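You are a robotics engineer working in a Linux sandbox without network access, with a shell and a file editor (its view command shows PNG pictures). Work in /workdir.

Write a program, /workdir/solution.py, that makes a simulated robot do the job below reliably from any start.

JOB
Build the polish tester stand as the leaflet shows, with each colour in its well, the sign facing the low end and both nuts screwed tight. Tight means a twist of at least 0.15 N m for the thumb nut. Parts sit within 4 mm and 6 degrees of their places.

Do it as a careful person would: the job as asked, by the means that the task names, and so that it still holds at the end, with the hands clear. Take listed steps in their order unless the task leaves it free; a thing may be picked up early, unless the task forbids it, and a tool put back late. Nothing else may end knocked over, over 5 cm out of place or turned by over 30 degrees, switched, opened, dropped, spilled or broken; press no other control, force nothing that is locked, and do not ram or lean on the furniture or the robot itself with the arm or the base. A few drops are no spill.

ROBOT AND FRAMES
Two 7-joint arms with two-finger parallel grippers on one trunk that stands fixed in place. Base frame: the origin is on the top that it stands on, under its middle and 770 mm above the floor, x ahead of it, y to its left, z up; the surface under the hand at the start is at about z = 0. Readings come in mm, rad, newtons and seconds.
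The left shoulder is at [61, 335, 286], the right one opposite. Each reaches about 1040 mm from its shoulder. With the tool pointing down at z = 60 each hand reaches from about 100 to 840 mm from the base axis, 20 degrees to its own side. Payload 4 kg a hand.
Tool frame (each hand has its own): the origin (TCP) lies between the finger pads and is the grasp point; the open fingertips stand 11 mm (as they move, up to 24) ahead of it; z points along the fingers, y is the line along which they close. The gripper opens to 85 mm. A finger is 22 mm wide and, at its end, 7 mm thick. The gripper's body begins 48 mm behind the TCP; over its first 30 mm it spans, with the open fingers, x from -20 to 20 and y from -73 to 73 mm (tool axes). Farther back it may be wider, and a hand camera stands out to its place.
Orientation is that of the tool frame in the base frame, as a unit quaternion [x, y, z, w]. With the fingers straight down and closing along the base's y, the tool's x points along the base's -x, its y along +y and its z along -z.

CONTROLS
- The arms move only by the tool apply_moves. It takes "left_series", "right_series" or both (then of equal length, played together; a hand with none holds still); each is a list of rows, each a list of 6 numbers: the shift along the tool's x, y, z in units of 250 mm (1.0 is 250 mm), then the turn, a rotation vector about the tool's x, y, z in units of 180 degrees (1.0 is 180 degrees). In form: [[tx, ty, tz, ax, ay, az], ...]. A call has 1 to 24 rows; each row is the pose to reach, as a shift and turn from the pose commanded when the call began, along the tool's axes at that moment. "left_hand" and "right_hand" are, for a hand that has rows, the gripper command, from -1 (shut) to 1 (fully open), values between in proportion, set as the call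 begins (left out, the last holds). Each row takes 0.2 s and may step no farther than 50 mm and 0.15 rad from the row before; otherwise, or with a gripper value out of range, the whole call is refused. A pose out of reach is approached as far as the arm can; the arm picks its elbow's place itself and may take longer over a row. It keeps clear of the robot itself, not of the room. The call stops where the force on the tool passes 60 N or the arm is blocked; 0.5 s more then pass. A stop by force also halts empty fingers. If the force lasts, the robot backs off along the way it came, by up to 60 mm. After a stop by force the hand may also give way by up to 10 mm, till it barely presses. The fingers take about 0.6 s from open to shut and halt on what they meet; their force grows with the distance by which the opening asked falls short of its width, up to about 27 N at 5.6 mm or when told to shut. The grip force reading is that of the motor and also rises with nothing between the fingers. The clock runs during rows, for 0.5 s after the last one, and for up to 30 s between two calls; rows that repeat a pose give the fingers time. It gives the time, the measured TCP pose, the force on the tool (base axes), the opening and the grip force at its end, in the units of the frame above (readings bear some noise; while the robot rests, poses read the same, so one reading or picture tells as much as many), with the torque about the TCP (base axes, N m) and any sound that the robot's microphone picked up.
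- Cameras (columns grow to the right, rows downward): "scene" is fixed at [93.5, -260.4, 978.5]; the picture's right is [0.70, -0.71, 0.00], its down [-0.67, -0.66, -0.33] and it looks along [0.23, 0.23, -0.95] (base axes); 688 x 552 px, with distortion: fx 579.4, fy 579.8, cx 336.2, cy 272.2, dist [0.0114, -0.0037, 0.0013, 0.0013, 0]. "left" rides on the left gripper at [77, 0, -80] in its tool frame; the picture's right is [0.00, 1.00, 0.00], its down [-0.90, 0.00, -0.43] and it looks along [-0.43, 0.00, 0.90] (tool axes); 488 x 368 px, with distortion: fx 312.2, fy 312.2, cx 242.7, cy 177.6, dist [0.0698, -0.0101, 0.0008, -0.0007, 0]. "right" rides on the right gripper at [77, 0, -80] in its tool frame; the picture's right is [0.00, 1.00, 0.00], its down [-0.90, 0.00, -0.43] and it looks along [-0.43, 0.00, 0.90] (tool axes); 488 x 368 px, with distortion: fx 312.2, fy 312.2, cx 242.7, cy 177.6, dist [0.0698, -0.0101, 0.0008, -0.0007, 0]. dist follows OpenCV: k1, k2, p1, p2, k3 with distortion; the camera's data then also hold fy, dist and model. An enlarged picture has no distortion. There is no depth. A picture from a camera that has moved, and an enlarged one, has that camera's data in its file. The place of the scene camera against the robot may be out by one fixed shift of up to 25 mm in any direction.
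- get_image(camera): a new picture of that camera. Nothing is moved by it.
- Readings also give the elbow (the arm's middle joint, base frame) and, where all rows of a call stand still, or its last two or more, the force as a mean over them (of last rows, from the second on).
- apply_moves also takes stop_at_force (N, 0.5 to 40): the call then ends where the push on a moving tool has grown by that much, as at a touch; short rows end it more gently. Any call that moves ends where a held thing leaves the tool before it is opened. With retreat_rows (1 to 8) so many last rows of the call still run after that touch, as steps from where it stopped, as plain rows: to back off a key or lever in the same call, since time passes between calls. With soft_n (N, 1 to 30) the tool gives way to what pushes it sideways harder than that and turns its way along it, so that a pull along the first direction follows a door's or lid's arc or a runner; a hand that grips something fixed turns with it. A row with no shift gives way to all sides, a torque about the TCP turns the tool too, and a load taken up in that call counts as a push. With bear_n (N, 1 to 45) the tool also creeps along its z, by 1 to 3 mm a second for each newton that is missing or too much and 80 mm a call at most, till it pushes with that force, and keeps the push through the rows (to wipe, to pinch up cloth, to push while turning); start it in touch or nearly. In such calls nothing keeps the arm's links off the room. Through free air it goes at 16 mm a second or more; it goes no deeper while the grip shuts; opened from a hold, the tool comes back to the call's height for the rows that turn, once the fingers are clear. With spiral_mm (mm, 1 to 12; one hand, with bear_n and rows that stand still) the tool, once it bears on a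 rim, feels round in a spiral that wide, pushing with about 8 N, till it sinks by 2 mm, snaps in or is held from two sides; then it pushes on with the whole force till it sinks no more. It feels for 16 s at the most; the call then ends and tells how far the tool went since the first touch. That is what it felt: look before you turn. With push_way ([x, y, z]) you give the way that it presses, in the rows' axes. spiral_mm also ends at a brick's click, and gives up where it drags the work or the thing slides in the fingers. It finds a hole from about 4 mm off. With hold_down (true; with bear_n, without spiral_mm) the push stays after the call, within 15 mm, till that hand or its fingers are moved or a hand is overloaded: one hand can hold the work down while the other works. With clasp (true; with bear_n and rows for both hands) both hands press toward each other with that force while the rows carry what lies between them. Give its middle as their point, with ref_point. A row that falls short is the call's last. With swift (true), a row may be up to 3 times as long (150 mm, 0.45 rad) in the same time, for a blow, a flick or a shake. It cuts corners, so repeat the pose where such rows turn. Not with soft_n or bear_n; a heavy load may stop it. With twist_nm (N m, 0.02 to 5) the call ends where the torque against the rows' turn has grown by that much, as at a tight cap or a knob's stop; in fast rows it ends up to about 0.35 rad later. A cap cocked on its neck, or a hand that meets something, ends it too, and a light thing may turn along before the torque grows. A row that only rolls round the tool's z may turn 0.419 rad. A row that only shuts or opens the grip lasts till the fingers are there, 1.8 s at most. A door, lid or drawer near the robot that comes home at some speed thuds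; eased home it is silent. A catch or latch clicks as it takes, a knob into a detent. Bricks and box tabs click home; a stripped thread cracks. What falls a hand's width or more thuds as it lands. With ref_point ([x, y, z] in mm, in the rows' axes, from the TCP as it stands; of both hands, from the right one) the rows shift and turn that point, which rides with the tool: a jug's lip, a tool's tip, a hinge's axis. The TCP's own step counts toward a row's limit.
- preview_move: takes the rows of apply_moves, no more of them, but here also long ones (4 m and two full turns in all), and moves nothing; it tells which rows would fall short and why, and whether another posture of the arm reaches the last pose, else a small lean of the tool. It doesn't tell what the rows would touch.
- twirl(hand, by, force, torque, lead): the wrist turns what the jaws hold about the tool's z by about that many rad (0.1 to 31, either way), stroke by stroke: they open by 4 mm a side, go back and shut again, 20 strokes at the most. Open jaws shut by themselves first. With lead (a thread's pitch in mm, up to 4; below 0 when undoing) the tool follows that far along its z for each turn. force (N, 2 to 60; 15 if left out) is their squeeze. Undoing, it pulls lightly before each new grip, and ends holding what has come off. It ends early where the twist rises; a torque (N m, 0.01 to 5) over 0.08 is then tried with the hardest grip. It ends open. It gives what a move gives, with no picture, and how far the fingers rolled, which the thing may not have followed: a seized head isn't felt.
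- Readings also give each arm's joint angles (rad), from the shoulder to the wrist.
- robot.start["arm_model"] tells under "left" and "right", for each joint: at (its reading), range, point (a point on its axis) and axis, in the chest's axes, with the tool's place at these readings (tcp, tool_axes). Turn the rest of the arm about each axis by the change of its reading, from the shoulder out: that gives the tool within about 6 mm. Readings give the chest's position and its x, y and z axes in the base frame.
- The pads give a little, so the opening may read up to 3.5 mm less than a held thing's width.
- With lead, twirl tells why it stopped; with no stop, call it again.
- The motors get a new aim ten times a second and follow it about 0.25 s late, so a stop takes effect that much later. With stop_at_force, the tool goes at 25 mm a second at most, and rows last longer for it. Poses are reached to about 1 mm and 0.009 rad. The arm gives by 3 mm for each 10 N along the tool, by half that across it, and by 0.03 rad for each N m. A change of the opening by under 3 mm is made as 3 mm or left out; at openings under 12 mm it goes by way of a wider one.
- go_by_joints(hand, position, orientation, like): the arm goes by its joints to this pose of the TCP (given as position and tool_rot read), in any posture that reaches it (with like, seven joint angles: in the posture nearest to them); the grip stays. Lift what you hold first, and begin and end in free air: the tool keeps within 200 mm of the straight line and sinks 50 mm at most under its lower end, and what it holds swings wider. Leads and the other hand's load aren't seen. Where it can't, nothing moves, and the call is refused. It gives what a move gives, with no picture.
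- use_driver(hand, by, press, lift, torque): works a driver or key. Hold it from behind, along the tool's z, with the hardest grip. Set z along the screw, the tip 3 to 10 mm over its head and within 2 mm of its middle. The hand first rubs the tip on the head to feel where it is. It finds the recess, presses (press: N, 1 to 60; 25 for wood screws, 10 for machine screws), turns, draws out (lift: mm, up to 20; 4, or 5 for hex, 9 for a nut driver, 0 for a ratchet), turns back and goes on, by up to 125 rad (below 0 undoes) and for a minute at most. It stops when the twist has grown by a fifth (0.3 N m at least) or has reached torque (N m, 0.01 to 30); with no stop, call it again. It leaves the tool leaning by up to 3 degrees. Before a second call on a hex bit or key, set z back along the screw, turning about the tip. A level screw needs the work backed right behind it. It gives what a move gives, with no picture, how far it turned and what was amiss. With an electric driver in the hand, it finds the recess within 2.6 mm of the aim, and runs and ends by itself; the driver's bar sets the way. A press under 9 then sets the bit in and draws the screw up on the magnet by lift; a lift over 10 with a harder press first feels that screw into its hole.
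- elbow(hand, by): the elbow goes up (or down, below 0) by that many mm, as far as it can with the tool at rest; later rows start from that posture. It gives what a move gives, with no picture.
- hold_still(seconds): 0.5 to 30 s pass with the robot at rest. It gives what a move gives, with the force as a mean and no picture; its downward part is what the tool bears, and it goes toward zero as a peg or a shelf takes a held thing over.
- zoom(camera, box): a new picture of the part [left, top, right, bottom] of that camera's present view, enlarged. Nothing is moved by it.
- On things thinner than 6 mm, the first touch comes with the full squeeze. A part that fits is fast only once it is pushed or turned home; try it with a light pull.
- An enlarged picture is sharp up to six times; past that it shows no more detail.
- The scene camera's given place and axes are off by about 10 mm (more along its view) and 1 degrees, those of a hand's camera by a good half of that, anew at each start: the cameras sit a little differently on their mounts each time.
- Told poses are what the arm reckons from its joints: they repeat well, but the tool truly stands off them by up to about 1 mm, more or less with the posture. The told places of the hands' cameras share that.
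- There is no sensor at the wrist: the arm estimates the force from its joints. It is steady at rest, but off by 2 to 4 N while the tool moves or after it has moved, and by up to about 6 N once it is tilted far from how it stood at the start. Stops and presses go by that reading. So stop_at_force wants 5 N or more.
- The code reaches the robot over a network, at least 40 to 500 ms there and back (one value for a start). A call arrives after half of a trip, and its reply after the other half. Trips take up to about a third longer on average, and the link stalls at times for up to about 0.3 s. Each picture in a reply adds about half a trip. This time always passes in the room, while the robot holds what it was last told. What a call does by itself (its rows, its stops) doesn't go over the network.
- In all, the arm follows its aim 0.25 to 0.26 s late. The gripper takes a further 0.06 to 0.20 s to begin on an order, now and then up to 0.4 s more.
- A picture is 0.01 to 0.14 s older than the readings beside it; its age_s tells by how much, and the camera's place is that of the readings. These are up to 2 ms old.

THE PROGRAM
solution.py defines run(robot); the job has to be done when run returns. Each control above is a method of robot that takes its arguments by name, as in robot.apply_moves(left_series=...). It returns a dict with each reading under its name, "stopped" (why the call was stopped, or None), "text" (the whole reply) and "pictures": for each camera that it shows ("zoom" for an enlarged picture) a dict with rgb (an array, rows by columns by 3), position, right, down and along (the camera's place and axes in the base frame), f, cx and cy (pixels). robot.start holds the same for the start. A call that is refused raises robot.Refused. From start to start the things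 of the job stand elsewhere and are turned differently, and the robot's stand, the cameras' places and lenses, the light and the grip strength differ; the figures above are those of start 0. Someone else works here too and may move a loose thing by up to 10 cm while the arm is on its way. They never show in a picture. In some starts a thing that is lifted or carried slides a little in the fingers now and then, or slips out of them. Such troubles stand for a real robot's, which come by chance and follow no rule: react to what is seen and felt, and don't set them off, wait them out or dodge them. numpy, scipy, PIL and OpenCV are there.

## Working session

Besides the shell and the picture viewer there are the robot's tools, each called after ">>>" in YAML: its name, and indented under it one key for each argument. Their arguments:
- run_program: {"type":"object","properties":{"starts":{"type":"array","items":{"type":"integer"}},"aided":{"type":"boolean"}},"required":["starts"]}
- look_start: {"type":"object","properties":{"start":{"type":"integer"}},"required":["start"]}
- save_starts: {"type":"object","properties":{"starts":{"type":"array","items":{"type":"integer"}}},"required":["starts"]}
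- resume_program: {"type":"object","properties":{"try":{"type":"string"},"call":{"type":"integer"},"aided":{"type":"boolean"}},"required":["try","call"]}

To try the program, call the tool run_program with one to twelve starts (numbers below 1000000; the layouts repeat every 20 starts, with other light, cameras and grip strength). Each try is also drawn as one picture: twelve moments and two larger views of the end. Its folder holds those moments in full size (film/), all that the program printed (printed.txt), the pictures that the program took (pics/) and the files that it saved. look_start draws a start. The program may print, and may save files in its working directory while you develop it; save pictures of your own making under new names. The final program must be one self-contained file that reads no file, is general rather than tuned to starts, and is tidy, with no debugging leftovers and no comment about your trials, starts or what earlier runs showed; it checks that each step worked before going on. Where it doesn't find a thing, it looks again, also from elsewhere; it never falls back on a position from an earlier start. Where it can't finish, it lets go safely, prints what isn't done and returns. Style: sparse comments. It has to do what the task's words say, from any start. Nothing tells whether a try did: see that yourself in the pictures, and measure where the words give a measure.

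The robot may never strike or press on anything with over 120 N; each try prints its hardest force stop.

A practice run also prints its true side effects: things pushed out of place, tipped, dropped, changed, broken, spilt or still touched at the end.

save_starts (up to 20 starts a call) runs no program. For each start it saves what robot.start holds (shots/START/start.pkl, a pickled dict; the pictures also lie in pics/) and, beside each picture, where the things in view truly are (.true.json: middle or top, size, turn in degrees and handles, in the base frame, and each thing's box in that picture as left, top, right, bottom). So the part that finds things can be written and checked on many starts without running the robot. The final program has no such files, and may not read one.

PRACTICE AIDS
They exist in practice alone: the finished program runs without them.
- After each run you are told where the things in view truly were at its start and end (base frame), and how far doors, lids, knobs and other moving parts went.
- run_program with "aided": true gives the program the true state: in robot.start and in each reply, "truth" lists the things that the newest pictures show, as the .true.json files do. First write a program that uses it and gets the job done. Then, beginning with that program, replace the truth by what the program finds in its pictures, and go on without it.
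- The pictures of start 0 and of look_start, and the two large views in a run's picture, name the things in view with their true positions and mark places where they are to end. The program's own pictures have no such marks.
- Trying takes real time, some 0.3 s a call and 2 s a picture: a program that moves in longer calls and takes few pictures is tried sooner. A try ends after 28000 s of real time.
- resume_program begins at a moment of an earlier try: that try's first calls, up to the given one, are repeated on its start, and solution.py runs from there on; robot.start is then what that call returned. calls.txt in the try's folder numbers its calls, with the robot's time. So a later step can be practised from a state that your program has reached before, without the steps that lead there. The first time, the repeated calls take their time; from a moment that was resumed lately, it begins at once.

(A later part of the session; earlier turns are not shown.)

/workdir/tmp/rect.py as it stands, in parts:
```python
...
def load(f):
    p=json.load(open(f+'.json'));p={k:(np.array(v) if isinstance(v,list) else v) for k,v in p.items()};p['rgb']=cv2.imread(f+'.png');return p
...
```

```bash
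cd /workdir; sed -n 290,570p src/h_job.py; cat hooks.py build.py
```

```text
class Job(Looker):
    fallen = None

    # ---- taking and leaving

    def choose(self, part, final):
        """The next pick and place for a part: on its way to its seat, or else just out of the way."""
        scene, shape = self.scene, part.shape
        allowed = (lambda G: G[:, 2, 2] < -0.999) if shape is NUT and final else None
        way = lambda goals, spots: plan(self.arms, shape, part.T, goals, spots, scene.obstacles(part), self.whim, allowed)
        if final:
            leg = way([scene.seat(part)], []) or way([scene.seat(part)], scene.spots_for(part))
        else:
            leg = way(scene.spots_for(part), [])
        if leg is None:
            part.forget()
            raise Setback("there is no way to take it")
        leg.final &= final
        return leg

    def take(self, part, final=True):
        scene, shape = self.scene, part.shape
        if shape is SIGN and final:
            self.read_sign(part)
        leg = self.choose(part, final)
        arm, before = leg.arm, part.T
        far = self.behold(arm, part.middle, 330, twist=arm.solve(leg.start @ leg.G)[0][6])
        scene.update(far)
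        if part.T is None or scene.settle(part, [far], scene.known(part, scene.leaflet)) < 0.2:
            part.T = before
            part.forget()
            raise Setback("it isn't where it was")
        if np.linalg.norm(part.middle - place(before, shape.middle)) > 25:
            raise Setback("it has been moved")
        leg = self.choose(part, final)
        arm, gap = leg.arm, opening(leg.width)
        if leg.final:
            self.post_watcher(arm, sum(self.route(arm, leg.start @ leg.G, leg.end @ leg.G), []), watch_axis(part, leg.end @ leg.G))
        self.travel(arm, leg.start @ leg.G @ at(z=-BACK), gap)
        if scene.study(part, [far, arm.look(part.points)]) < 0.35:
            part.forget()
            raise Setback("it doesn't look as expected")
        T = nearest_twin(shape, part.T, leg.start)
        tool = T @ leg.G
        if apart(T, leg.start)[1] > 0.25 or room_for(arm, stations(tool), gap, leg.width, scene.obstacles(part)) < 0:
            raise Setback("it lies otherwise than it seemed")
        arm.go(tool @ at(z=-BACK * 0.75))
        if arm.feel(tool, 9.0):
            raise Setback("the fingers met something")
        arm.grip(0)
        if abs(arm.gap - leg.width) > 4:
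            arm.grip(gap)
            part.forget()
            raise Setback("the fingers didn't shut on it")
        arm.held, arm.grasp, arm.leg = part, inv(leg.G), leg
        arm.go(at(z=30) @ arm.T)

    def fit_load(self, arm, views):
        """Finds how the held part sits between the fingers, where it may have slid. Returns how well its edges agree."""
        share = self.scene.refit(arm.held, views, arm.T @ at(z=6))
        arm.grasp = inv(arm.T) @ arm.held.T
        return share

    def can_leave(self, arm, T):
        """Whether the arm can set its load down at pose T and get away."""
        tool = T @ inv(arm.grasp)
        poses, width = stations(tool), arm.leg.width
        return arm.solve(poses[:3])[1].min() > -0.03 and room_for(arm, poses, opening(width), width, self.scene.obstacles(arm.held)) > -0.5

    def release(self, arm):
        arm.held = None
        arm.grip(opening(arm.leg.width))
        arm.go(arm.T @ at(z=-BACK))

    def put_down(self, arm):
        """Leaves the held part on a free spot."""
        scene, part = self.scene, arm.held
        spots = [] if arm.leg.final or arm.leg.end is None else [arm.leg.end]
        spots += [twin for T in scene.spots_for(part) for twin in twins(part.shape, T)]
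        T = next((T for T in spots if self.can_leave(arm, T)), None)
        if T is None:
            raise Unfinished(f"there is nowhere to put the {part.name} down")
        arm.leg.final, arm.leg.end = False, None
        self.travel(arm, self.aloft(arm, T @ inv(arm.grasp)))
        scene.update(arm.look(), part)
        if not self.can_leave(arm, T) or clearance(carry(T, part.shape.skin), 0, scene.known(part)) < 5:
            raise Setback("the spot isn't free")
        self.travel(arm, at(z=25) @ T @ inv(arm.grasp))
        self.fit_load(arm, [arm.look(part.points)])
        arm.go(at(z=8) @ T @ inv(arm.grasp))
        arm.feel(at(z=-2) @ T @ inv(arm.grasp), 6.0, 1.5)
        if part.T[2, 3] - T[2, 3] > 5:
            raise Setback("it met something on its way down")
        self.release(arm)
        part.T = T
        if scene.settle(part, [arm.look(part.points, 25.0)], scene.known(part, scene.leaflet)) < 0.3:
            part.forget()

    # ---- fitting parts

    def aim(self, arm):
        """Measures the held part against the stand. Tells if the pictures leave no doubt."""
        part = arm.held
        views = self.both_views(arm, np.r_[part.points, carry(self.scene.seat(part), part.shape.edges[:, 0])])
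        share = self.fit_load(arm, views)
        if share < 0.3:
            raise Setback("it doesn't look as expected between the fingers")
        return share > 0.5

    def lower(self, arm, seat, entry, depth):
        """Brings the held part down to within some depth of its seat, working it in wherever it meets a rim."""
        part, tool, (across, along) = arm.held, seat @ inv(arm.grasp), self.scene.base.T[:3, :2].T
        if part.shape is SIDE:
            path = [seat @ at(x, y - 67, entry + z) @ rx(rad(a)) @ at(y=67) @ inv(arm.grasp) for x, y, z, a in LEAD_IN]
            if arm.feel(path[0], 10.0):
                return
            arm.play(path[1:], stop_at_force=12)
        elif arm.feel(at(z=entry + 4) @ tool, 10.0):
            return
        for _ in range(5):
            arm.feel(at(z=-3) @ tool, 7.0, 2.0)
            short, sweeps = shortfall(part, seat), [3 * along, 3.5 * across]
            if part.shape is BRACE:
                sweeps = [2.5 * along, 4 * along] if short > 18 else [4 * across, 6 * across]
            if short < depth or part.shape is SIDE or not arm.wiggle(sweeps):
                break
            tool = at(*((arm.T @ arm.grasp)[:2, 3] - seat[:2, 3])) @ seat @ inv(arm.grasp)

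    def insert(self, arm):
        scene, part, leg = self.scene, arm.held, arm.leg
        entry = ENTRY[part.shape] + 20 * (part.shape is TRAY and part.slot[1, 3] < 0)
        depth = 7.5 if part.shape is NUT else 3.0
        seat = lambda: nearest_twin(part.shape, scene.seat(part), leg.end)
        above = lambda z: at(z=z) @ seat() @ inv(arm.grasp)
        self.travel(arm, self.aloft(arm, above(entry)))
        view = arm.look()
        if not scene.follow_stand(view):
            self.find_stand(arm)
        scene.update(view, part)
        self.post_watcher(arm, self.column(arm, above(0))[::-1], watch_axis(part, above(0)))
        self.travel(arm, above(entry + 36))
        sure = self.aim(arm) and np.dot(apart(arm.T, above(entry + 36)), (1, 150)) < 5
        for attempt in range(5):
            if not self.can_leave(arm, seat()):
                break
            if attempt or not sure:
                clear = entry + 9 - part.heights[0] + seat()[2, 3]
                if clear > 2:
                    arm.go(at(z=clear) @ arm.T)
                arm.feel(above(entry + 9), 10.0)
                self.aim(arm)
            self.lower(arm, seat(), entry, depth)
            if shortfall(part, seat()) < depth + 3:
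                self.aim(arm)
                if shortfall(part, seat()) < depth:
                    return
        arm.go(at(z=entry + 9) @ arm.T)
        leg.final, leg.end = False, None
        raise Setback("it doesn't go in from this grip")

    def screw(self, nut):
        """Turns a nut that sits on its stud, in strokes that keep clear of the sign, till it is tight. Returns the arm that did it."""
        scene, width = self.scene, HOLDS[NUT][0][2]
        gap, hold = width + 9, at(z=8 + fingertip(width)) @ DOWN
        arc = lambda G: np.array([scene.seat(nut) @ G @ rz(a) for a in np.linspace(-STROKE / 2, STROKE / 2, 6)])
        ease = lambda arm, G: (min(arm.solve(arc(G))[1].min(), 0.25) - 0.1 * arm.watching
                               + min(room_for(arm, arc(G), gap, width, scene.obstacles(nut)), 2) / 10)
        arm, G = max(((arm, hold @ rz(a)) for arm in self.arms for a in (0, np.pi)), key=lambda way: ease(*way))
        self.post_watcher(arm, self.column(arm, arc(G)[0])[::-1], None)
        for bout in range(6):
            self.travel(arm, arc(G)[0] @ at(z=-BACK), gap)
            scene.refit(nut, self.both_views(arm, np.r_[nut.points, nut.points - 40 * UP]), nut.T)
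            if not scene.is_home(nut):
                raise Setback("it isn't on its stud")
            poses = arc(G)
            arm.go(poses[0] @ at(z=-20))
            if arm.feel(poses[0], 9.0):
                raise Setback("the fingers met something")
            for _ in range(7):
                arm.grip(0)
                if abs(arm.gap - width) > 4:
                    arm.grip(gap)
                    raise Setback("the fingers didn't shut on it")
                if arm.play(list(poses[1:]), twist_nm=0.28):
                    arm.roll(poses[1], gap)
                    if arm.tighten(TIGHT if bout < 4 else 0.2):
                        arm.go(arm.T @ at(z=-BACK))
                        nut.T = scene.seat(nut)
                        return arm
                arm.roll(poses[0], gap)
        raise Setback("it doesn't get tight")

    def confirm(self, part, arm):
        """Checks in close pictures that a part sits in its place, and counts it to the stand."""
        scene = self.scene
        if arm is None:
            arm = self.nearer(part.middle)
            self.behold(arm, part.middle, 300)
            self.post_watcher(arm, [arm.T], watch_axis(part, part.T @ rz(QUARTER * (part.shape is SIDE))))
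        if not scene.verify(part, self.both_views(arm, part.points)):
            raise Setback("it doesn't sit in its place")
        self.setbacks = 0

    def advance(self, part):
        """Takes the next step toward having a part fitted."""
        scene = self.scene
        arm = next((arm for arm in self.arms if arm.held), None)
        if arm and arm.held is part and arm.leg.final:
            self.insert(arm)
            self.release(arm)
        elif arm:
            return self.put_down(arm)
        elif self.fallen:
            fallen, self.fallen = self.fallen, None
            near = np.linalg.norm((fallen.last - scene.base.middle)[:2]) < 230
            with suppress(Setback):
                self.seek(fallen, True)
            return self.inspect() if near else None
        elif part.T is None:
            return self.seek(part)
        elif not scene.is_home(part):
            stray = next((p for p in scene.parts if p is not part and scene.is_in_the_way(p)), None)
            return self.take(stray or part, final=stray is None)
        self.confirm(part, self.screw(part) if part.shape is NUT else arm)

    def build(self):
        tries = Counter()
        while not self.attempt("survey", tries, self.survey):
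            pass
        for _ in range(3):
            while todo := self.scene.todo():
                self.attempt(todo[0], tries, self.advance, todo[0])
            while not self.attempt("inspection", tries, self.inspect):
                pass
            if not self.scene.todo():
                return
        raise Unfinished("the stand doesn't pass its inspection")

    def attempt(self, what, tries, step, *arguments):
        """Runs a step and tells if it went through."""
        name = getattr(what, "name", what)
        tries[what] += 1
        if tries[what] > (30 if isinstance(what, Body) else 4):
            raise Unfinished(f"too many attempts for the {name}")
        try:
            step(*arguments)
            return True
        except (Setback, self.robot.Refused) as why:
            print(f"{name}: {why}")
            self.fallen, self.setbacks = getattr(why, "part", self.fallen), self.setbacks + 1
            self.withdraw()
            return False

    def finish(self):
        """Lets go of whatever is still held and takes the hands clear."""
        for arm in self.arms:
            for _ in range(3):
                with suppress(Setback, Unfinished, self.robot.Refused):
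                    if arm.held:
                        self.put_down(arm)
            with suppress(Setback, self.robot.Refused):
                if arm.held:
                    arm.feel(at(z=-arm.held.heights[0]) @ arm.T, 6.0, 20.0)
                    self.release(arm)
        for arm in self.arms:
            with suppress(Setback, self.robot.Refused):
                arm.go(self.column(arm, arm.T), gap=None if arm.held else opening(min(arm.gap, 71)))


def run(robot):
    job = Job(robot)
    try:
        job.build()
    except Unfinished as why:
        print(f"Stopped: {why}. Not fitted: {', '.join(part.name for part in job.scene.todo()) or 'nothing that was seen'}.")
    job.finish()


# ================= dev hooks
import pickle, time, base64, zlib, traceback
np.set_printoptions(precision=1, suppress=True, linewidth=200)
class Stop(BaseException): pass
def pack(r):
    r = dict(r)
    if r.get('pictures'):
        r['pictures'] = {k: dict(p, rgb=cv2.imencode('.png', np.asarray(p['rgb'], np.uint8))[1]) for k, p in r['pictures'].items()}
    return r
def unpack(r):
    r = dict(r)
    if r.get('pictures'):
        r['pictures'] = {k: dict(p, rgb=cv2.imdecode(p['rgb'], 1)) for k, p in r['pictures'].items()}
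    return r
class Dev: n = 0; t = 0; out = None; job = None; setbacks = 0; t0 = time.time(); text = ''
def log(*a):
    if Dev.out: print('[%d %.0fs]' % (Dev.n, Dev.t), *a, file=Dev.out, flush=True)
class Recorder:
    def __init__(s, robot, start): s.robot, s.start, s.Refused, s.f = robot, start, robot.Refused, open('rec.pkl', 'wb')
    def __getattr__(s, name):
        def call(**k):
            if time.time() - Dev.t0 > CONFIG.get('minutes', 70) * 60: raise Stop('time')
            t0 = time.time(); r = getattr(s.robot, name)(**k); r['real'] = time.time() - t0; Dev.n += 1; Dev.t = r.get('t', Dev.t)
            pickle.dump((Dev.n, name, k, pack(r)), s.f); s.f.flush()
            extra = [l for l in r['text'].split('\n') if l and not l.startswith(('left_', 'right_', 't:', 'chest'))]
            extra = [l for l in extra if 'joints allow' not in l]; Dev.text = ' / '.join(extra)[:300]
            if name == 'twirl': log(r['stopped'], [r[k['hand'] + x] for x in ('_position', '_finger_gap', '_ft_force', '_torque')], r[k['hand'] + '_joint angles'][-1], [t['centre'] for t in r.get('truth', []) if 'nut' in t['name']])
            if name not in ('zoom', 'apply_moves') or any('sound' in l or 'heard' in l or 'reach' in l or 'left the' in l for l in extra): log(name, ' / '.join(extra)[:400])
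            return r
        return call
def bodies_of(sc): return [sc.base, sc.leaflet, *sc.boards, *sc.parts]
def state_of(job):
    sc = job.scene; B = bodies_of(sc)
    return dict(n=Dev.n, B=[(b.T, b.last) for b in B], stand=[B.index(b) for b in sc.stand], racks=[(r.shape is RACKS[SIDE], r.T) for r in sc.racks],
                arms=[{k: getattr(a, k) for k in ('T', 'aim', 'elbow', 'joints', 'gap', 'mount', 'wood', 'watching', 'axis', 'camera', 'force', 'torque')} for a in job.arms])
def restore(job, st):
    sc = job.scene; B = bodies_of(sc); Dev.n = st['n']
    for b, v in zip(B, st['B']): b.T, b.last = v[:2]
    sc.stand = [B[k] for k in st['stand']]; sc.racks = [Body(RACKS[SIDE if k else BRACE], T) for k, T in st['racks']]
    for a, v in zip(job.arms, st['arms']): a.__dict__.update(v)
def six(T): return '(%.1f %.1f %.1f | %.1f %.1f %.1f)' % (*T[:3, 3], *np.degrees(turn_of(T)))
def spy(cls, name, before=None, after=None):
    f = getattr(cls, name)
    def g(*a, **k):
        c = before(*a, **k) if before else None
        r = f(*a, **k)
        if after: after(c, r, *a, **k)
        return r
    setattr(cls, name, g)
def r2(v): return v if v is None else '%.2f' % v
def off_seat(p): return six(inv(nearest_twin(p.shape, Dev.job.scene.seat(p), p.T)) @ p.T) if p.T is not None else None
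def advancing(j, p):
    if p is not getattr(Dev, 'part', None): log('=====', p.name)
    Dev.part = p
spy(Job, 'advance', advancing)
def checkpoint(c, r, j, *a):
    if Dev.out:
        with open('states.pkl', 'ab') as f: pickle.dump(state_of(j), f)
    log('checkpoint', len(j.scene.stand) - 1)
    if len(j.scene.stand) - 1 >= CONFIG.get('steps', 99): raise Stop('steps')
spy(Job, 'confirm', None, checkpoint); spy(Looker, 'survey', None, checkpoint)
spy(Looker, 'calibrate', None, lambda c, r, j, w, cl: log('calibrate', r, *[six(a.mount) for a in j.arms], six(j.scene.base.T), r2(agreement(cl, j.scene.base)[0])))
spy(Scene, 'find_all', None, lambda c, r, s, v: log('found', *['%s %s' % (b.name[:4], None if b.T is None else '%s/%.1f' % (b.middle.round().astype(int), b.T[2, 2])) for b in [s.leaflet, *s.boards, *s.parts]]))
spy(Job, 'choose', None, lambda c, l, j, p, f: log('plan', p.name, l.arm.hand, 'w%d' % l.width, six(l.G), 'tilts', np.degrees(np.arccos(np.clip(-np.array([(l.start @ l.G)[2, 2], (l.end @ l.G)[2, 2]]), -1, 1))).round(), l.final, r2(l.price)))
spy(Scene, 'study', lambda s, p, v: p.T, lambda c, r, s, p, v: log('study', r2(r), six(inv(c) @ p.T), p.middle, r2(p.T[2, 2])))
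spy(Job, 'fit_load', lambda j, a, v: a.grasp, lambda c, r, j, a, v: log('load', r2(r), six(a.leg.G @ a.grasp)))
spy(Scene, 'fit_stand', lambda s, *a: s.base.T, lambda c, r, s, *a: log('stand', r2(r), six(inv(c) @ s.base.T), *['%s%s' % (b.name[0], (inv(s.base.T @ b.slot) @ b.T)[:2, 3]) for b in s.stand[1:] if b.shape in (SIDE, TRAY)]))
def felt(c, r, a, T, *k):
    p = a.held
    log('feel', r, 'to go %.1f' % apart(a.T, T)[0], 'F', a.force - c, off_seat(p) if p and a.leg.final else '', 'q3 %.2f' % a.joints[2])
spy(Arm, 'feel', lambda a, *k: a.force, felt)
spy(Arm, 'wiggle', lambda a, f: (a.T, Dev.n), lambda c, r, a, f: log('wiggle', r, Dev.n - c[1], (a.T[:3, 3] - c[0][:3, 3]) @ Dev.job.scene.base.T[:3, :3], a.force))
def refitted(c, r, s, p, v, f):
    if not any(a.held is p for a in Dev.job.arms): log('refit', p.name, r2(r), off_seat(p), [r2(agreement([w], p, s.known(p, s.leaflet))[0]) for w in v], [r2(presence(w, p, s.known(p, s.leaflet))) for w in v])
spy(Scene, 'refit', None, refitted)
spy(Scene, 'verify', None, lambda c, r, s, p, v: r or log('VERIFY FAILED', p.name))
spy(Scene, 'rediscover', lambda *a: time.process_time(), lambda c, r, s, p, *a: log('rediscover', p.name, None if p.T is None else (p.middle, six(p.T)), '%.0f s' % (time.process_time() - c)))
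spy(Mover, 'park', None, lambda c, r, j, a, *k, **kk: log('park', a.hand, a.T[:3, 3], k[1:] and k[1]))
spy(Looker, 'inspect', lambda j: log('===== inspect'))
def played(c, r, a, rows, gap=None, **k):
    if 'twist_nm' in k: log('stroke', r, 'torque %.2f -> %.2f' % (c[0][2], a.torque[2]), 'rolled %.2f' % turn_of(inv(c[1]) @ a.T)[2], a.force, 'gap %.1f' % a.gap)
    if k.get('stop_at_force') == 12: log('lead-in', r, a.force)
spy(Arm, 'play', lambda a, *k, **kk: (a.torque, a.T), played)
spy(Scene, 'line_up', lambda s, v: v.T, lambda c, r, s, v: log('line_up', r, r2(s.stand_agreement([v], 15)), (place(v.T @ inv(c), s.base.middle) - s.base.middle) @ v.T[:3, :3], [r2(agreement([v], b, s.known())[0]) for b in s.stand[:4]]))
spy(Job, 'aim', None, lambda c, r, j, a: log('   part vs seat', off_seat(a.held)))
spy(Arm, 'grip', None, lambda c, r, a, g: log('grip %.0f -> %.1f' % (g, a.gap)))
spy(Body, 'forget', lambda b: log('forget', b.name))
spy(Scene, 'locate', None, lambda c, r, s, b, *a: b.last is not None and log('locate', b.name, None if b.T is None else (b.middle, r2(b.T[2, 2]))))
def setback(j):
    Dev.setbacks += 1; log('SETBACK', traceback.format_exc().strip().split('\n')[-1])
    if Dev.setbacks >= CONFIG.get('setbacks', 99): raise Stop('setbacks')
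spy(Mover, 'withdraw', setback)
def made(c, r, j, robot):
    Dev.job = j; Dev.dropped = set(); Dev.rng = np.random.default_rng(int(abs(robot.start['left_position'][0]) * 10))
    if Dev.state: restore(j, Dev.state); j.survey = lambda: None
spy(Mover, '__init__', None, made)
plain_follow = Mover.follow
def dropping(j, arm, route, gap):
    p = arm.held
    if p and p not in Dev.dropped:
        Dev.dropped.add(p)
        if Dev.rng.random() < CONFIG.get('drop', 0):
            path = [T for leg in route for T in leg]; k = Dev.rng.integers(1, len(path))
            arm.go(path[:k + 1]); log('DROP', p.name, p.middle)
            arm.held = None; arm.go(path[k:k + 3], gap=opening(arm.leg.width)); arm.held = p; arm.grip(0)
    plain_follow(j, arm, route, gap)
Mover.follow = dropping
plain_run = run
def run(robot):
    start, Dev.state = robot.start, None
    if RESUME:
        start, Dev.state = pickle.loads(zlib.decompress(base64.b64decode(RESUME)))
        for p in start['pictures'].values(): p['rgb'] = np.zeros(p['rgb'], np.uint8)
    Dev.out = open('log.txt', 'w'); Dev.t0 = time.time(); rec = Recorder(robot, start)
    pickle.dump((pack(start), Dev.state), rec.f)
    try: plain_run(rec)
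    except Stop as e: print('dev stop', e)
    except Exception: log(traceback.format_exc()); raise
    finally: log('END real %.0f s' % (time.time() - Dev.t0))
# build.py final | dev [key=value ...] [resume=runs/DIR:steps_done]
import sys,glob,pickle,base64,zlib,cv2
src=''.join(open(f).read() for f in sorted(glob.glob('/workdir/src/*.py')))
def items(f):
    f=open(f,'rb')
    while True:
        try:yield pickle.load(f)
        except EOFError:return
if sys.argv[1]=='dev':
    cfg=dict(a.split('=') for a in sys.argv[2:]);res=None
    if 'resume' in cfg:
        d,k=cfg.pop('resume').split(':');start=next(items(d+'/rec.pkl'))[0]
        for p in start['pictures'].values():p['rgb']=cv2.imdecode(p['rgb'],1).shape
        st=[s for s in items(d+'/states.pkl') if len(s['stand'])-1==int(k)][-1];start.pop('truth',0)
        res=base64.b64encode(zlib.compress(pickle.dumps((start,st)))).decode();print('resume at call',st['n'])
    src+='\nCONFIG=%r\nRESUME=%r\n'%({k:float(v) for k,v in cfg.items()},res)+open('/workdir/hooks.py').read()
open('/workdir/solution.py','w').write(src);compile(src,'s','exec')
```

```bash
cd /workdir; grep -E "SETBACK|DROP|rediscover|plan|study|VERIFY|=====|reach" runs/015_start61/log.txt | cut -c1-260 | head -50; cat tmp/tr.py | head -30; cat dev.py | head -60
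```

```text
[3 24s] apply_moves right hand out of reach, approached as far as the arm can: row 7 (row 7: joint 6, 7 at its end (1 is at the shoulder); short by 16.0 mm and 0.192 rad)
[4 27s] SETBACK <run_path>.Setback: the right arm stopped: it fell short
[7 51s] apply_moves right hand out of reach, approached as far as the arm can: row 6 (row 6: joint 6, 7 at its end (1 is at the shoulder); short by 3.0 mm and 0.052 rad)
[8 57s] SETBACK <run_path>.Setback: the right arm stopped: it fell short
[36 118s] ===== side
[36 118s] plan side right w10 (0.0 55.0 134.8 | 127.3 127.3 0.0) tilts [0. 0.] True 1.63
[38 132s] plan side right w10 (0.0 55.0 134.8 | 127.3 127.3 0.0) tilts [0. 0.] True 1.65
[41 140s] study 0.83 (1.1 -0.2 1.1 | 0.2 -0.3 -0.2) [ 405.3 -381.    92.8] 1.00
[60 170s] ===== side
[60 170s] plan side right w10 (0.0 55.0 127.8 | 127.3 127.3 0.0) tilts [0. 0.] True 0.85
[63 178s] plan side right w10 (0.0 55.0 127.8 | 127.3 127.3 0.0) tilts [0. 0.] True 0.85
[66 185s] study 0.75 (1.0 0.3 1.0 | 0.4 0.0 0.5) [ 405.  -436.3   92.5] 1.00
[71 193s] DROP side [ 414.9 -413.1  300.7]
[74 198s] SETBACK <run_path>.Slip: it slipped out of the fingers
[82 208s] rediscover side (array([ 496.1, -305.6,   19.4]), '(500.6 -390.1 19.5 | -72.6 -61.9 -58.0)') 23 s
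[82 208s] plan side left w24 (22.6 55.0 113.1 | 155.9 0.0 -90.0) tilts [32. 60.] False 7.90
[85 240s] SETBACK <run_path>.Setback: there is no way to take it
[94 258s] rediscover side (array([ 496.3, -305.4,   19.4]), '(500.8 -389.9 19.5 | -72.6 -62.0 -58.0)') 23 s
[94 258s] plan side left w24 (22.6 55.0 113.1 | 155.9 0.0 -90.0) tilts [32. 60.] False 8.49
[97 290s] SETBACK <run_path>.Setback: there is no way to take it
[106 308s] rediscover side (array([ 496.6, -305.8,   18.9]), '(501.1 -390.3 19.2 | -72.7 -62.1 -58.0)') 24 s
[106 308s] plan side left w24 (22.6 55.0 113.1 | 155.9 0.0 -90.0) tilts [32. 60.] False 8.96
[109 341s] SETBACK <run_path>.Setback: there is no way to take it
[118 357s] rediscover side (array([ 496.3, -305.4,   19.5]), '(500.8 -389.9 19.6 | -72.7 -62.0 -58.0)') 24 s
[118 357s] plan side left w24 (22.6 55.0 113.1 | 155.9 0.0 -90.0) tilts [32. 60.] False 10.73
[120 386s] SETBACK <run_path>.Setback: there is no way to take it
import sys,pickle
f=open(sys.argv[1]+'/rec.pkl','rb');pickle.load(f);a,b=int(sys.argv[2]),int(sys.argv[3]);name=sys.argv[4]
while True:
    try:n,nm,k,r=pickle.load(f)
    except EOFError:break
    if a<=n<=b:
        if name=='q':
            for h in('left','right'):
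                if h+'_series' in k or k.get('hand')==h:print(n,nm,h,r['t'],r[h+'_position'],r[h+'_joint angles'],r[h+'_elbow'])
        elif name=='text':print(n,nm,r['text'][-600:].replace('\n',' / '))
        elif r.get('truth') and nm=='zoom':print(n,[(t['centre'],t['yaw'],t['tilt']) for t in r['truth'] if name in t['name']])
import glob,pickle,sys,time,json,os
for _f in sorted(glob.glob('/workdir/src/*.py')):exec(compile(open(_f).read(),_f,'exec'))
np.set_printoptions(precision=2,suppress=True,linewidth=170)
NOM=pose([77,0,-80],Rotation.from_matrix(np.array([[0,1,0],[-.9028,0,-.43],[-.43,0,.9028]]).T).as_matrix())
SHAPES={'base':BASE,'side':SIDE,'brace':BRACE,'tray':TRAY,'sign':SIGN,'polish tester':BOTTLE,'nut':NUT}
def truth_bodies(truth):
    L={(t['name'],tuple(t['centre'])):t for l in truth if l for t in l};out=[]
    for t in L.values():
        for k,S in SHAPES.items():
            if k in t['name'] and 'board' not in t['name']:
                if any(b.name==t['name'] and np.linalg.norm(b.middle-t['centre'])<20 for b in out):continue
                tilt=t['tilt'];T=at(*t['centre'])@rz(rad(t['yaw']))
                if tilt:
                    T=T@rx(rad(-tilt if S is SIGN or (S is BOTTLE and t['yaw']<0 and t['centre'][0]>400) or (S is BOTTLE and t['yaw']>0 and t['centre'][0]<400) else tilt))
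                b=Body(S,T@at(*-S.middle));b.name=t['name'];b.tilt=tilt;out.append(b)
    return out
def survey_data():
    D={}
    for f in sorted(glob.glob('/workdir/runs/00[67]_start*/data.pkl')):
        s=int(f.split('start')[1].split('/')[0])
        if s not in(21,33):D[s]=pickle.load(open(f,'rb'))
    return D
def mkview(p,mount=np.eye(4)):
    p=dict(p)
    if p.get('dist') is not None:
        K=np.array([[p['f'],0,p['cx']],[0,p.get('fy',p['f']),p['cy']],[0,0,1]]);p['rgb']=cv2.undistort(p['rgb'],K,np.array(p['dist'],float))
    v=View(p,mount,[Body(finger_shape(85),camera_pose(p)@inv(NOM))]);v.hand=p['hand'];return v
def draw(view,bodies,k=2,col=(0,255,255)):
    im=cv2.resize(view.rgb,None,fx=k,fy=k,interpolation=cv2.INTER_CUBIC)[...,::-1].copy()
    for b in bodies:
        X,n=view.edges_of(b,bodies)
        for u in view.project(carry(b.T,X)):cv2.circle(im,tuple(((u+.5)*k*16-8).astype(int)),12,col,-1,cv2.LINE_AA,4)
    return im
def grid(ims,nc,f='/workdir/tmp/a.png'):
    h=max(i.shape[0] for i in ims);w=max(i.shape[1] for i in ims);M=np.zeros((h*-(-len(ims)//nc),w*nc,3),np.uint8)
    for k,i in enumerate(ims):M[k//nc*h:k//nc*h+i.shape[0],k%nc*w:k%nc*w+i.shape[1]]=i
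    cv2.imwrite(f,M)
def face_residuals(items,sym=(0,),reach=1.2,free=(10,2)):
    """items: (views, body). joint LS for face offsets with each body's pose free."""
    keys={};rows=[]
    for n,(views,body) in enumerate(items):
        for view in views:
            E=body.shape.outline(place(inv(body.T),view.T[:3,3]))
            for _,_,X,normal,target,weight,scale in pair_edges([view],[body],getattr(body,'others',[]),reach):
                idx=np.abs(X[:,None]-E[None,:,0]).sum(-1).argmin(1);P=carry(body.T,X);Q=(P-view.T[:3,3])@view.T[:3,:3]
                miss=np.sum((target-view.project(P))*normal,1)
                pull=(view.f/Q[:,2:]*np.c_[normal,-np.sum(normal*Q[:,:2],1)/Q[:,2]])@view.T[:3,:3].T@body.T[:3,:3]
                for i,e in enumerate(E[idx]):
                    ks=[]
                    if np.abs(e[1]).max()>.9999 and np.abs(e[2]).max()>.9999 and np.abs(e[3]).max()>.9999 and (e[2]!=e[3]).any():
                        for u in e[2:]:
                            a=np.abs(u).argmax();sg=np.sign(X[i,a]) if a in sym else 1
                            ks.append((('xyz'[a],round(X[i,a]*sg,2)),pull[i,a]*sg))
                    else:
                        cs=[c[:2] for c,_ in body.shape.turned]+[h[:2] for h in body.shape.holes]
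                        if not cs:continue
                        c=min(cs,key=lambda c:np.hypot(*(X[i,:2]-c)));d=np.r_[X[i,:2]-c,0];r=np.linalg.norm(d);flank=(e[2]==e[3]).all()
                        tag=(round(r,1),round(X[i,2],1)) if not flank else ('flank',round(r))
                        ks.append((('r',)+tag,pull[i]@d/r))
                        if not flank:ks.append((('h',)+tag,pull[i,2]))
```

```bash
cd /workdir; cat replay.py; cat tmp/fake.py; cat tmp/ed.py
```

```text
# replay.py runs/DIR [calls whose pictures to draw ...]; old=1 env uses the run's own code
import sys,os,glob,pickle
d=sys.argv[1].rstrip('/');d=d if os.path.exists(d) else sorted(glob.glob('/workdir/runs/'+d+'*'))[0];WANT=[int(a) for a in sys.argv[2:] if a.isdigit()]
exec(open('/workdir/dev.py').read())
if os.environ.get('old'):exec(open(d+'/solution.py').read().split('\nCONFIG=')[0])
_src=open(d+'/solution.py').read();CONFIG={k:v for k,v in eval(_src.split('\nCONFIG=')[1].split('\n')[0]).items() if k=='drill'};RESUME=None
exec('# ====='+_src.split('# =================',1)[1] if os.environ.get('old') else open('/workdir/hooks.py').read())
def items(f):
    f=open(f,'rb')
    while True:
        try:yield pickle.load(f)
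        except EOFError:return
VIEWS={};IMS=[];SNAP={}
class Tape:
    class Refused(Exception):pass
    def __init__(s):s.it=items(d+'/rec.pkl');st,Dev.state=next(s.it);s.start=unpack(st)
    def __getattr__(s,name):
        def call(**k):
            if Dev.n in VIEWS:
                sc=Dev.job.scene;SNAP[Dev.n]=[Body(b.shape,b.T,b.colour,b.name) for b in sc.known()]
                if Dev.n in WANT:
                    im=draw(VIEWS[Dev.n],sc.known(),float(os.environ.get('k',1.3)));cv2.putText(im,str(Dev.n),(5,18),0,.6,(0,0,255),2);IMS.append(im)
            if WANT and Dev.n>=max(WANT):raise Stop()
            try:n,nm,kk,r=next(s.it)
            except StopIteration:raise Stop()
            if nm!=name:print('diverged at',n,name,nm);raise Stop()
            Dev.n=n;Dev.t=r.get('t',Dev.t);Dev.reply=r;return unpack(r)
        return call
def looked(c,v,a,*k):VIEWS[Dev.n]=v;v.truth=Dev.reply.get('truth');v.held=a.held and a.held.name
spy(Arm,'look',None,looked)
def play(verbose=False):
    if os.path.exists('/workdir/tmp/a.png'):os.remove('/workdir/tmp/a.png')
    Dev.out=sys.stdout if verbose else None;os.chdir('/workdir/tmp')
    try:plain_run(Tape())
    except Stop:pass
    os.chdir('/workdir')
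    if IMS:grid(IMS,min(len(IMS),int(os.environ.get('nc',2))))
d=os.path.abspath(d)
if __name__=='__main__':play(bool(os.environ.get('v')))
# kinematic stand-in: no pictures, truth poses; checks planning, reach and clearances
exec(open('dev.py').read())
import json
def layout(s):
    st=pickle.load(open('shots/%d/start.pkl'%s,'rb'))
    tr=[json.load(open(f)) for f in glob.glob('shots/%d/pics/*.true.json'%s)];tr=[t if isinstance(t,list) else t['things'] for t in tr]
    return st,truth_bodies(tr),([t for l in tr for t in l if t['name']=='leaflet']+[dict(centre=[690,0],yaw=-90)])[0]
class Fake:
    class Refused(Exception):pass
    def __init__(s,st):s.start=st;s.t=0
def sim(s,verbose=False):
    st,TB,L=layout(s);R=Fake(st);job=Job(R);sc=job.scene;log=[];worst={}
    sc.base.T=[b for b in TB if b.shape is BASE][0].T
    sc.leaflet.T=at(*L['centre'][:2])@rz(rad(L['yaw']))@resting(LEAFLET,rx(rad(55)))
    used=[]
    for p in sc.parts:
        c=[x for x in TB if x.shape is p.shape and x not in used and (p.shape is not BOTTLE or p.colour in x.name)]
        if c:p.T=c[0].T;used.append(c[0]);lo=p.heights[0];p.T=at(z=(8 if lo>4 else 0)-lo)@p.T
        else:log.append('no '+p.name)
    br=sc.of(BRACE)[0];T=br.T if br.T[1,0]<0 else br.T@rz(np.pi);sc.boards[0].T=T@at(0,-34,-8);sc.racks=[Body(RACKS[BRACE],T)]
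    S=sorted([p for p in sc.of(SIDE) if p.T is not None],key=lambda p:-p.T[1,3]);sc.boards[1].T=S[0].T@at(-40,-40,-8);sc.racks+=[Body(RACKS[SIDE],p.T) for p in S]
    def play(a,rows,gap=None,**o):
        if 'bear_n' in o:return
        if gap is not None:a.gap=gap if gap>0 else job.w
        R.t+=.7+.2*len(rows)*(1.0 if 'stop_at_force' not in o else 1)
        for T in rows:
            d,w=apart(a.T,T);k=3 if o.get('swift') else 1
            if (d>50*k or w>.15*k) and not (d<.01 and w<.419):log.append('step %d %.2f'%(d,w))
            a.T=a.aim=T;j,sl=a.solve(T)
            if abs(j[6]-a.joints[6])>1 and R.t>9:log.append('jump %s %s'%(job.cur,a.hand))
            a.joints=j;a.elbow=a.limb(T[None])[0,5];a.carry_along()
            if sl<-.03 and R.t>9:worst[job.cur+' reach']=min(worst.get(job.cur+' reach',0),round(sl,2))
            r=room_for(a,[T],a.gap,a.gap,sc.obstacles(a.held,job.part))
            if a.held:r=min(r,clearance(carry(a.held.T,a.held.shape.skin),0,sc.known(a.held))-(0 if 'stop_at_force' not in o else -5))
            if verbose and (r<-2.5 or sl<-.03):
                who=[b.name or [k for k,v in globals().items() if v is b.shape][:1] for b in sc.obstacles(a.held,job.part) if room_for(a,[T],a.gap,a.gap,[b])<0 or (a.held and clearance(carry(a.held.T,a.held.shape.skin),0,[b])<0)]
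                print(job.cur,a.hand,bool(a.held),[f.name for f in __import__('traceback').extract_stack()][-5:-2],T[:3,3].round(),T[:3,2].round(1),'r%.0f s%.2f'%(r,sl),j.round(1),who)
            o2=a.other;sp=a.spacing([T])
            if verbose and sp<-10:print('ARMS',job.cur,a.hand,round(sp),[f.name for f in __import__('traceback').extract_stack()][-7:-2],T[:3,3].round(),o2.T[:3,3].round())
            if sp<0 and R.t>9:worst[job.cur+' arms']=min(worst.get(job.cur+' arms',0),round(sp))
            if r<-2.6:worst[job.cur+' hit']=min(worst.get(job.cur+' hit',0),round(r))
        if 'twist_nm' in o:return 'twist'
    Arm.play=play;Arm.look=lambda *a,**k:None;Arm.straighten=lambda a:None
    for n,v in dict(update=None,settle=1,study=1,follow_stand=True,fit_stand=1,refit=1,line_up=None).items():setattr(Scene,n,lambda *a,v=v,**k:v)
    Job.seek=lambda *a:1/0;Arm.is_cramped=False;Job.aim=Job.both_views=lambda *a:True;Job.fit_load=lambda *a:1;Job.read_sign=lambda *a:None
    def verify(s,p,v):
        p.T=sc.seat(p)
        if p not in sc.stand:sc.stand.append(p)
        return True
    Scene.verify=verify;Arm.tighten=lambda *a:True;Job.inspect=lambda j:j.circle(sc.base.middle+60*UP,440)
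    def choose(p,f,o=job.choose):
        t=time.time();l=o(p,f);job.w=l.width;job.n+=1
        if job.n%2==0:
            a=np.degrees(np.arccos(np.clip(-np.array([(l.start@l.G)[2,2],(l.end@l.G)[2,2]]),-1,1))).round()
            if p.shape is SIDE:log.append('z%d'%l.G[2,3])
            if a.max()>16 or not l.final or time.time()-t>1:log.append('%s:%s w%d %d/%d%s %.1fs'%(p.name[:4],l.arm.hand[0],l.width,*a,'' if l.final else '*',time.time()-t))
        return l
    job.choose=choose;job.n=0;job.parks=0
    def park(*a,o=job.park,**k):job.parks+=1;o(*a,**k)
    job.park=park
    t0=time.time()
    for p in sc.order:
        job.cur=p.name[:4];job.part=p
        if p.T is None:p.T=sc.base.T@p.slot;sc.stand.append(p);continue
        try:
            for _ in range(9):
                if p not in sc.stand:job.advance(p)
            assert p in sc.stand
        except Exception as e:
            log.append('FAIL %s %r'%(p.name,e));p.T=sc.base.T@p.slot;sc.stand.append(p)
            for a in job.arms:a.held=None
            if verbose:import traceback;traceback.print_exc()
    job.cur='insp';job.inspect();job.finish()
    print(s,'t=%d cpu=%d parks=%d'%(R.t,time.time()-t0,job.parks),' | '.join(log),worst)
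if __name__=='__main__':
    for s in map(int,sys.argv[1:]) if sys.argv[1:] else range(20):sim(s,bool(os.environ.get('v')))
class Ed:
    def __init__(s,p):s.p='/workdir/'+p;s.s=open(s.p).read()
    def __enter__(s):return s
    def __exit__(s,*a):
        if a[0] is None:open(s.p,'w').write(s.s)
    def __call__(s,a,b,n=1):
        assert s.s.count(a)==n,(s.s.count(a),a)
        s.s=s.s.replace(a,b)
    def cut(s,a,b,new):
        assert s.s.count(a)==1,a
        i=s.s.index(a);j=s.s.index(b,i);s.s=s.s[:i]+new+s.s[j:]
```

```bash
cd /workdir; python3 tmp/tr.py runs/015_start61 0 12 q; python3 - <<'E'
import pickle
f=open('runs/015_start61/rec.pkl','rb');st,_=pickle.load(f)
print({k:st[k] for k in st if k.startswith(('right_p','right_t','right_j','right_e','left_p','left_j'))})
for d in ['015_start62','015_start64','015_start67','014_start53','014_start59','014_start60','014_start65']:
    st,_=pickle.load(open('runs/'+d+'/rec.pkl','rb'));print(d,st['left_joint angles'],st['right_joint angles'])
import glob
for s in range(20):
    st=pickle.load(open('shots/%d/start.pkl'%s,'rb'));print(s,st['left_joint angles'],st['right_joint angles'])
E
```

```text
1 elbow right 2.0 [395.7, -372.7, 319.4] [1.775, -0.274, 1.655, 1.765, 0.279, 1.361, 2.965] [94.2, -432.9, 693.0]
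2 go_by_joints right 20.1 [395.6, -372.7, 319.3] [-0.024, 0.077, 0.11, 1.738, -0.003, 1.326, -3.009] [93.1, -335.9, 705.1]
3 apply_moves right 24.4 [364.9, -330.7, 384.0] [0.902, 0.688, 2.143, 1.688, -0.717, 2.051, -3.058] [239.9, -127.1, 608.1]
4 apply_moves right 27.4 [453.5, -288.0, 315.5] [1.204, 0.742, 1.932, 1.747, -0.759, 1.543, -2.224] [175.9, -66.1, 591.9]
5 elbow right 30.2 [453.6, -288.2, 315.1] [1.042, 0.159, 1.045, 1.744, -0.105, 1.171, -2.955] [104.1, -272.0, 700.1]
6 go_by_joints right 48.3 [453.4, -287.8, 315.3] [-0.22, 0.143, -0.429, 1.703, 0.14, 1.18, 3.056] [114.9, -348.0, 703.1]
7 apply_moves right 51.3 [412.2, -321.3, 344.3] [-0.752, 1.1, -2.29, 1.684, 0.988, 2.047, 3.061] [320.9, -596.8, 480.9]
8 apply_moves right 56.8 [330.7, -274.2, 248.7] [-1.567, 0.658, -1.911, 2.21, 0.372, 0.895, 0.747] [46.9, -583.1, 621.9]
9 elbow right 59.8 [330.6, -274.3, 248.4] [-2.084, 0.148, -1.873, 2.211, -0.361, 0.93, 1.689] [21.0, -372.0, 703.0]
10 go_by_joints right 65.4 [330.4, -273.7, 248.2] [-0.344, -0.065, -0.051, 2.232, -0.525, 1.004, 1.85] [32.0, -326.1, 705.9]
11 apply_moves right 67.4 [293.5, -329.6, 434.6] [-0.312, -0.286, 0.188, 1.775, -0.389, 1.621, 1.517] [-53.0, -298.9, 690.1]
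{'left_position': [542.3, -36.4, 300.6], 'left_joint angles': [0.634, 0.768, -0.042, 0.737, 0.028, 1.637, 2.482], 'right_position': [395.7, -372.6, 319.4], 'right_tool_rot': [0.0, 1.0, 0.0, 0.0], 'right_torque': [0.0, 0.0, 0.0], 'right_joint angles': [1.904, -0.688, 1.278, 1.763, 0.653, 1.604, 2.459], 'right_elbow': [155.1, -575.0, 615.1]}
015_start62 [0.129, 0.363, -0.541, 1.429, 0.185, 1.401, 2.47] [-0.808, 0.712, -1.548, 1.669, 0.716, 1.482, 2.332]
015_start64 [0.644, 0.468, -0.342, 1.381, 0.157, 1.319, 2.149] [-0.358, 0.534, 0.435, 1.379, -0.225, 1.278, -2.337]
015_start67 [0.188, 0.408, -0.49, 1.515, 0.197, 1.265, 2.435] [-0.232, 0.298, -0.817, 1.593, 0.222, 1.344, 2.529]
014_start53 [0.178, 0.396, -0.475, 1.55, 0.188, 1.241, 2.459] [-0.59, 0.361, -1.278, 1.564, 0.349, 1.473, 2.436]
014_start59 [0.625, 0.756, -0.037, 0.754, 0.026, 1.632, 2.491] [-0.002, 0.304, 0.665, 1.477, -0.188, 1.426, -2.471]
014_start60 [0.246, 0.613, -0.463, 1.108, 0.262, 1.475, 2.482] [-0.798, 0.583, -1.48, 1.52, 0.581, 1.562, 2.471]
014_start65 [-0.028, 0.321, -0.648, 1.51, 0.195, 1.377, 2.506] [0.028, 0.363, -0.628, 1.527, 0.218, 1.321, 2.463]
0 [0.272, 0.62, -0.447, 1.068, 0.253, 1.504, 2.482] [-0.89, 0.663, -1.6, 1.625, 0.663, 1.546, 2.403]
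1 [0.361, 0.637, -0.365, 0.881, 0.213, 1.655, 2.499] [0.136, 0.113, 0.625, 1.742, -0.07, 1.307, -2.637]
2 [0.124, 0.333, -0.524, 1.386, 0.166, 1.466, 2.501] [-0.686, 0.62, -1.415, 1.524, 0.613, 1.518, 2.409]
3 [0.775, 0.459, -0.12, 1.459, 0.056, 1.227, 2.239] [-0.188, 0.079, 0.417, 1.641, -0.031, 1.429, -2.532]
4 [0.456, 0.737, -0.401, 0.761, 0.267, 1.681, 2.412] [0.093, 0.468, 0.787, 1.401, -0.33, 1.407, -2.447]
5 [-0.29, 0.445, -1.058, 1.593, 0.396, 1.337, 2.321] [-0.393, 0.578, -1.072, 1.473, 0.508, 1.391, 2.44]
6 [0.922, 0.414, 0.099, 1.196, -0.04, 1.532, 2.313] [-0.459, 0.019, 0.134, 1.721, -0.003, 1.401, -2.546]
7 [0.014, 0.442, -0.717, 1.566, 0.298, 1.25, 2.363] [-0.567, 0.576, -1.222, 1.543, 0.545, 1.408, 2.449]
8 [-0.058, 0.414, -0.789, 1.527, 0.298, 1.326, 2.379] [-0.553, 0.578, -1.215, 1.534, 0.545, 1.41, 2.447]
9 [0.602, 0.834, -0.272, 0.632, 0.202, 1.691, 2.379] [-0.394, 0.382, 0.45, 1.302, -0.164, 1.494, -2.313]
10 [0.024, 0.412, -0.733, 1.431, 0.276, 1.4, 2.381] [-0.689, 0.543, -1.363, 1.45, 0.531, 1.567, 2.499]
11 [0.63, 0.826, -0.171, 0.688, 0.126, 1.635, 2.403] [-0.501, 0.433, 0.243, 1.518, -0.108, 1.204, -2.381]
12 [-0.119, 0.222, -0.55, 1.731, 0.122, 1.222, 2.683] [-0.487, 0.513, -1.1, 1.466, 0.456, 1.44, 2.522]
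13 [0.386, 0.182, -0.319, 1.536, 0.058, 1.435, 2.433] [-0.695, 0.548, -1.37, 1.457, 0.538, 1.564, 2.494]
14 [0.621, 0.859, -0.278, 0.504, 0.213, 1.794, 2.386] [-0.003, 0.393, 0.749, 1.353, -0.264, 1.497, -2.409]
15 [0.56, 0.731, -0.141, 0.696, 0.094, 1.717, 2.491] [0.005, 0.391, 0.635, 1.635, -0.246, 1.196, -2.457]
16 [-0.19, 0.255, -0.677, 1.7, 0.168, 1.246, 2.618] [-0.593, 0.543, -1.285, 1.415, 0.518, 1.559, 2.489]
17 [0.302, 0.599, -0.394, 0.944, 0.218, 1.634, 2.524] [-0.782, 0.717, -1.527, 1.669, 0.723, 1.468, 2.321]
18 [0.881, 0.438, 0.0, 1.161, 0.0, 1.543, 2.26] [-0.23, 0.496, 0.499, 1.463, -0.243, 1.244, -2.384]
19 [0.892, 0.661, 0.168, 0.96, -0.103, 1.529, 2.388] [-0.031, 0.117, 0.555, 1.669, -0.063, 1.374, -2.546]
```

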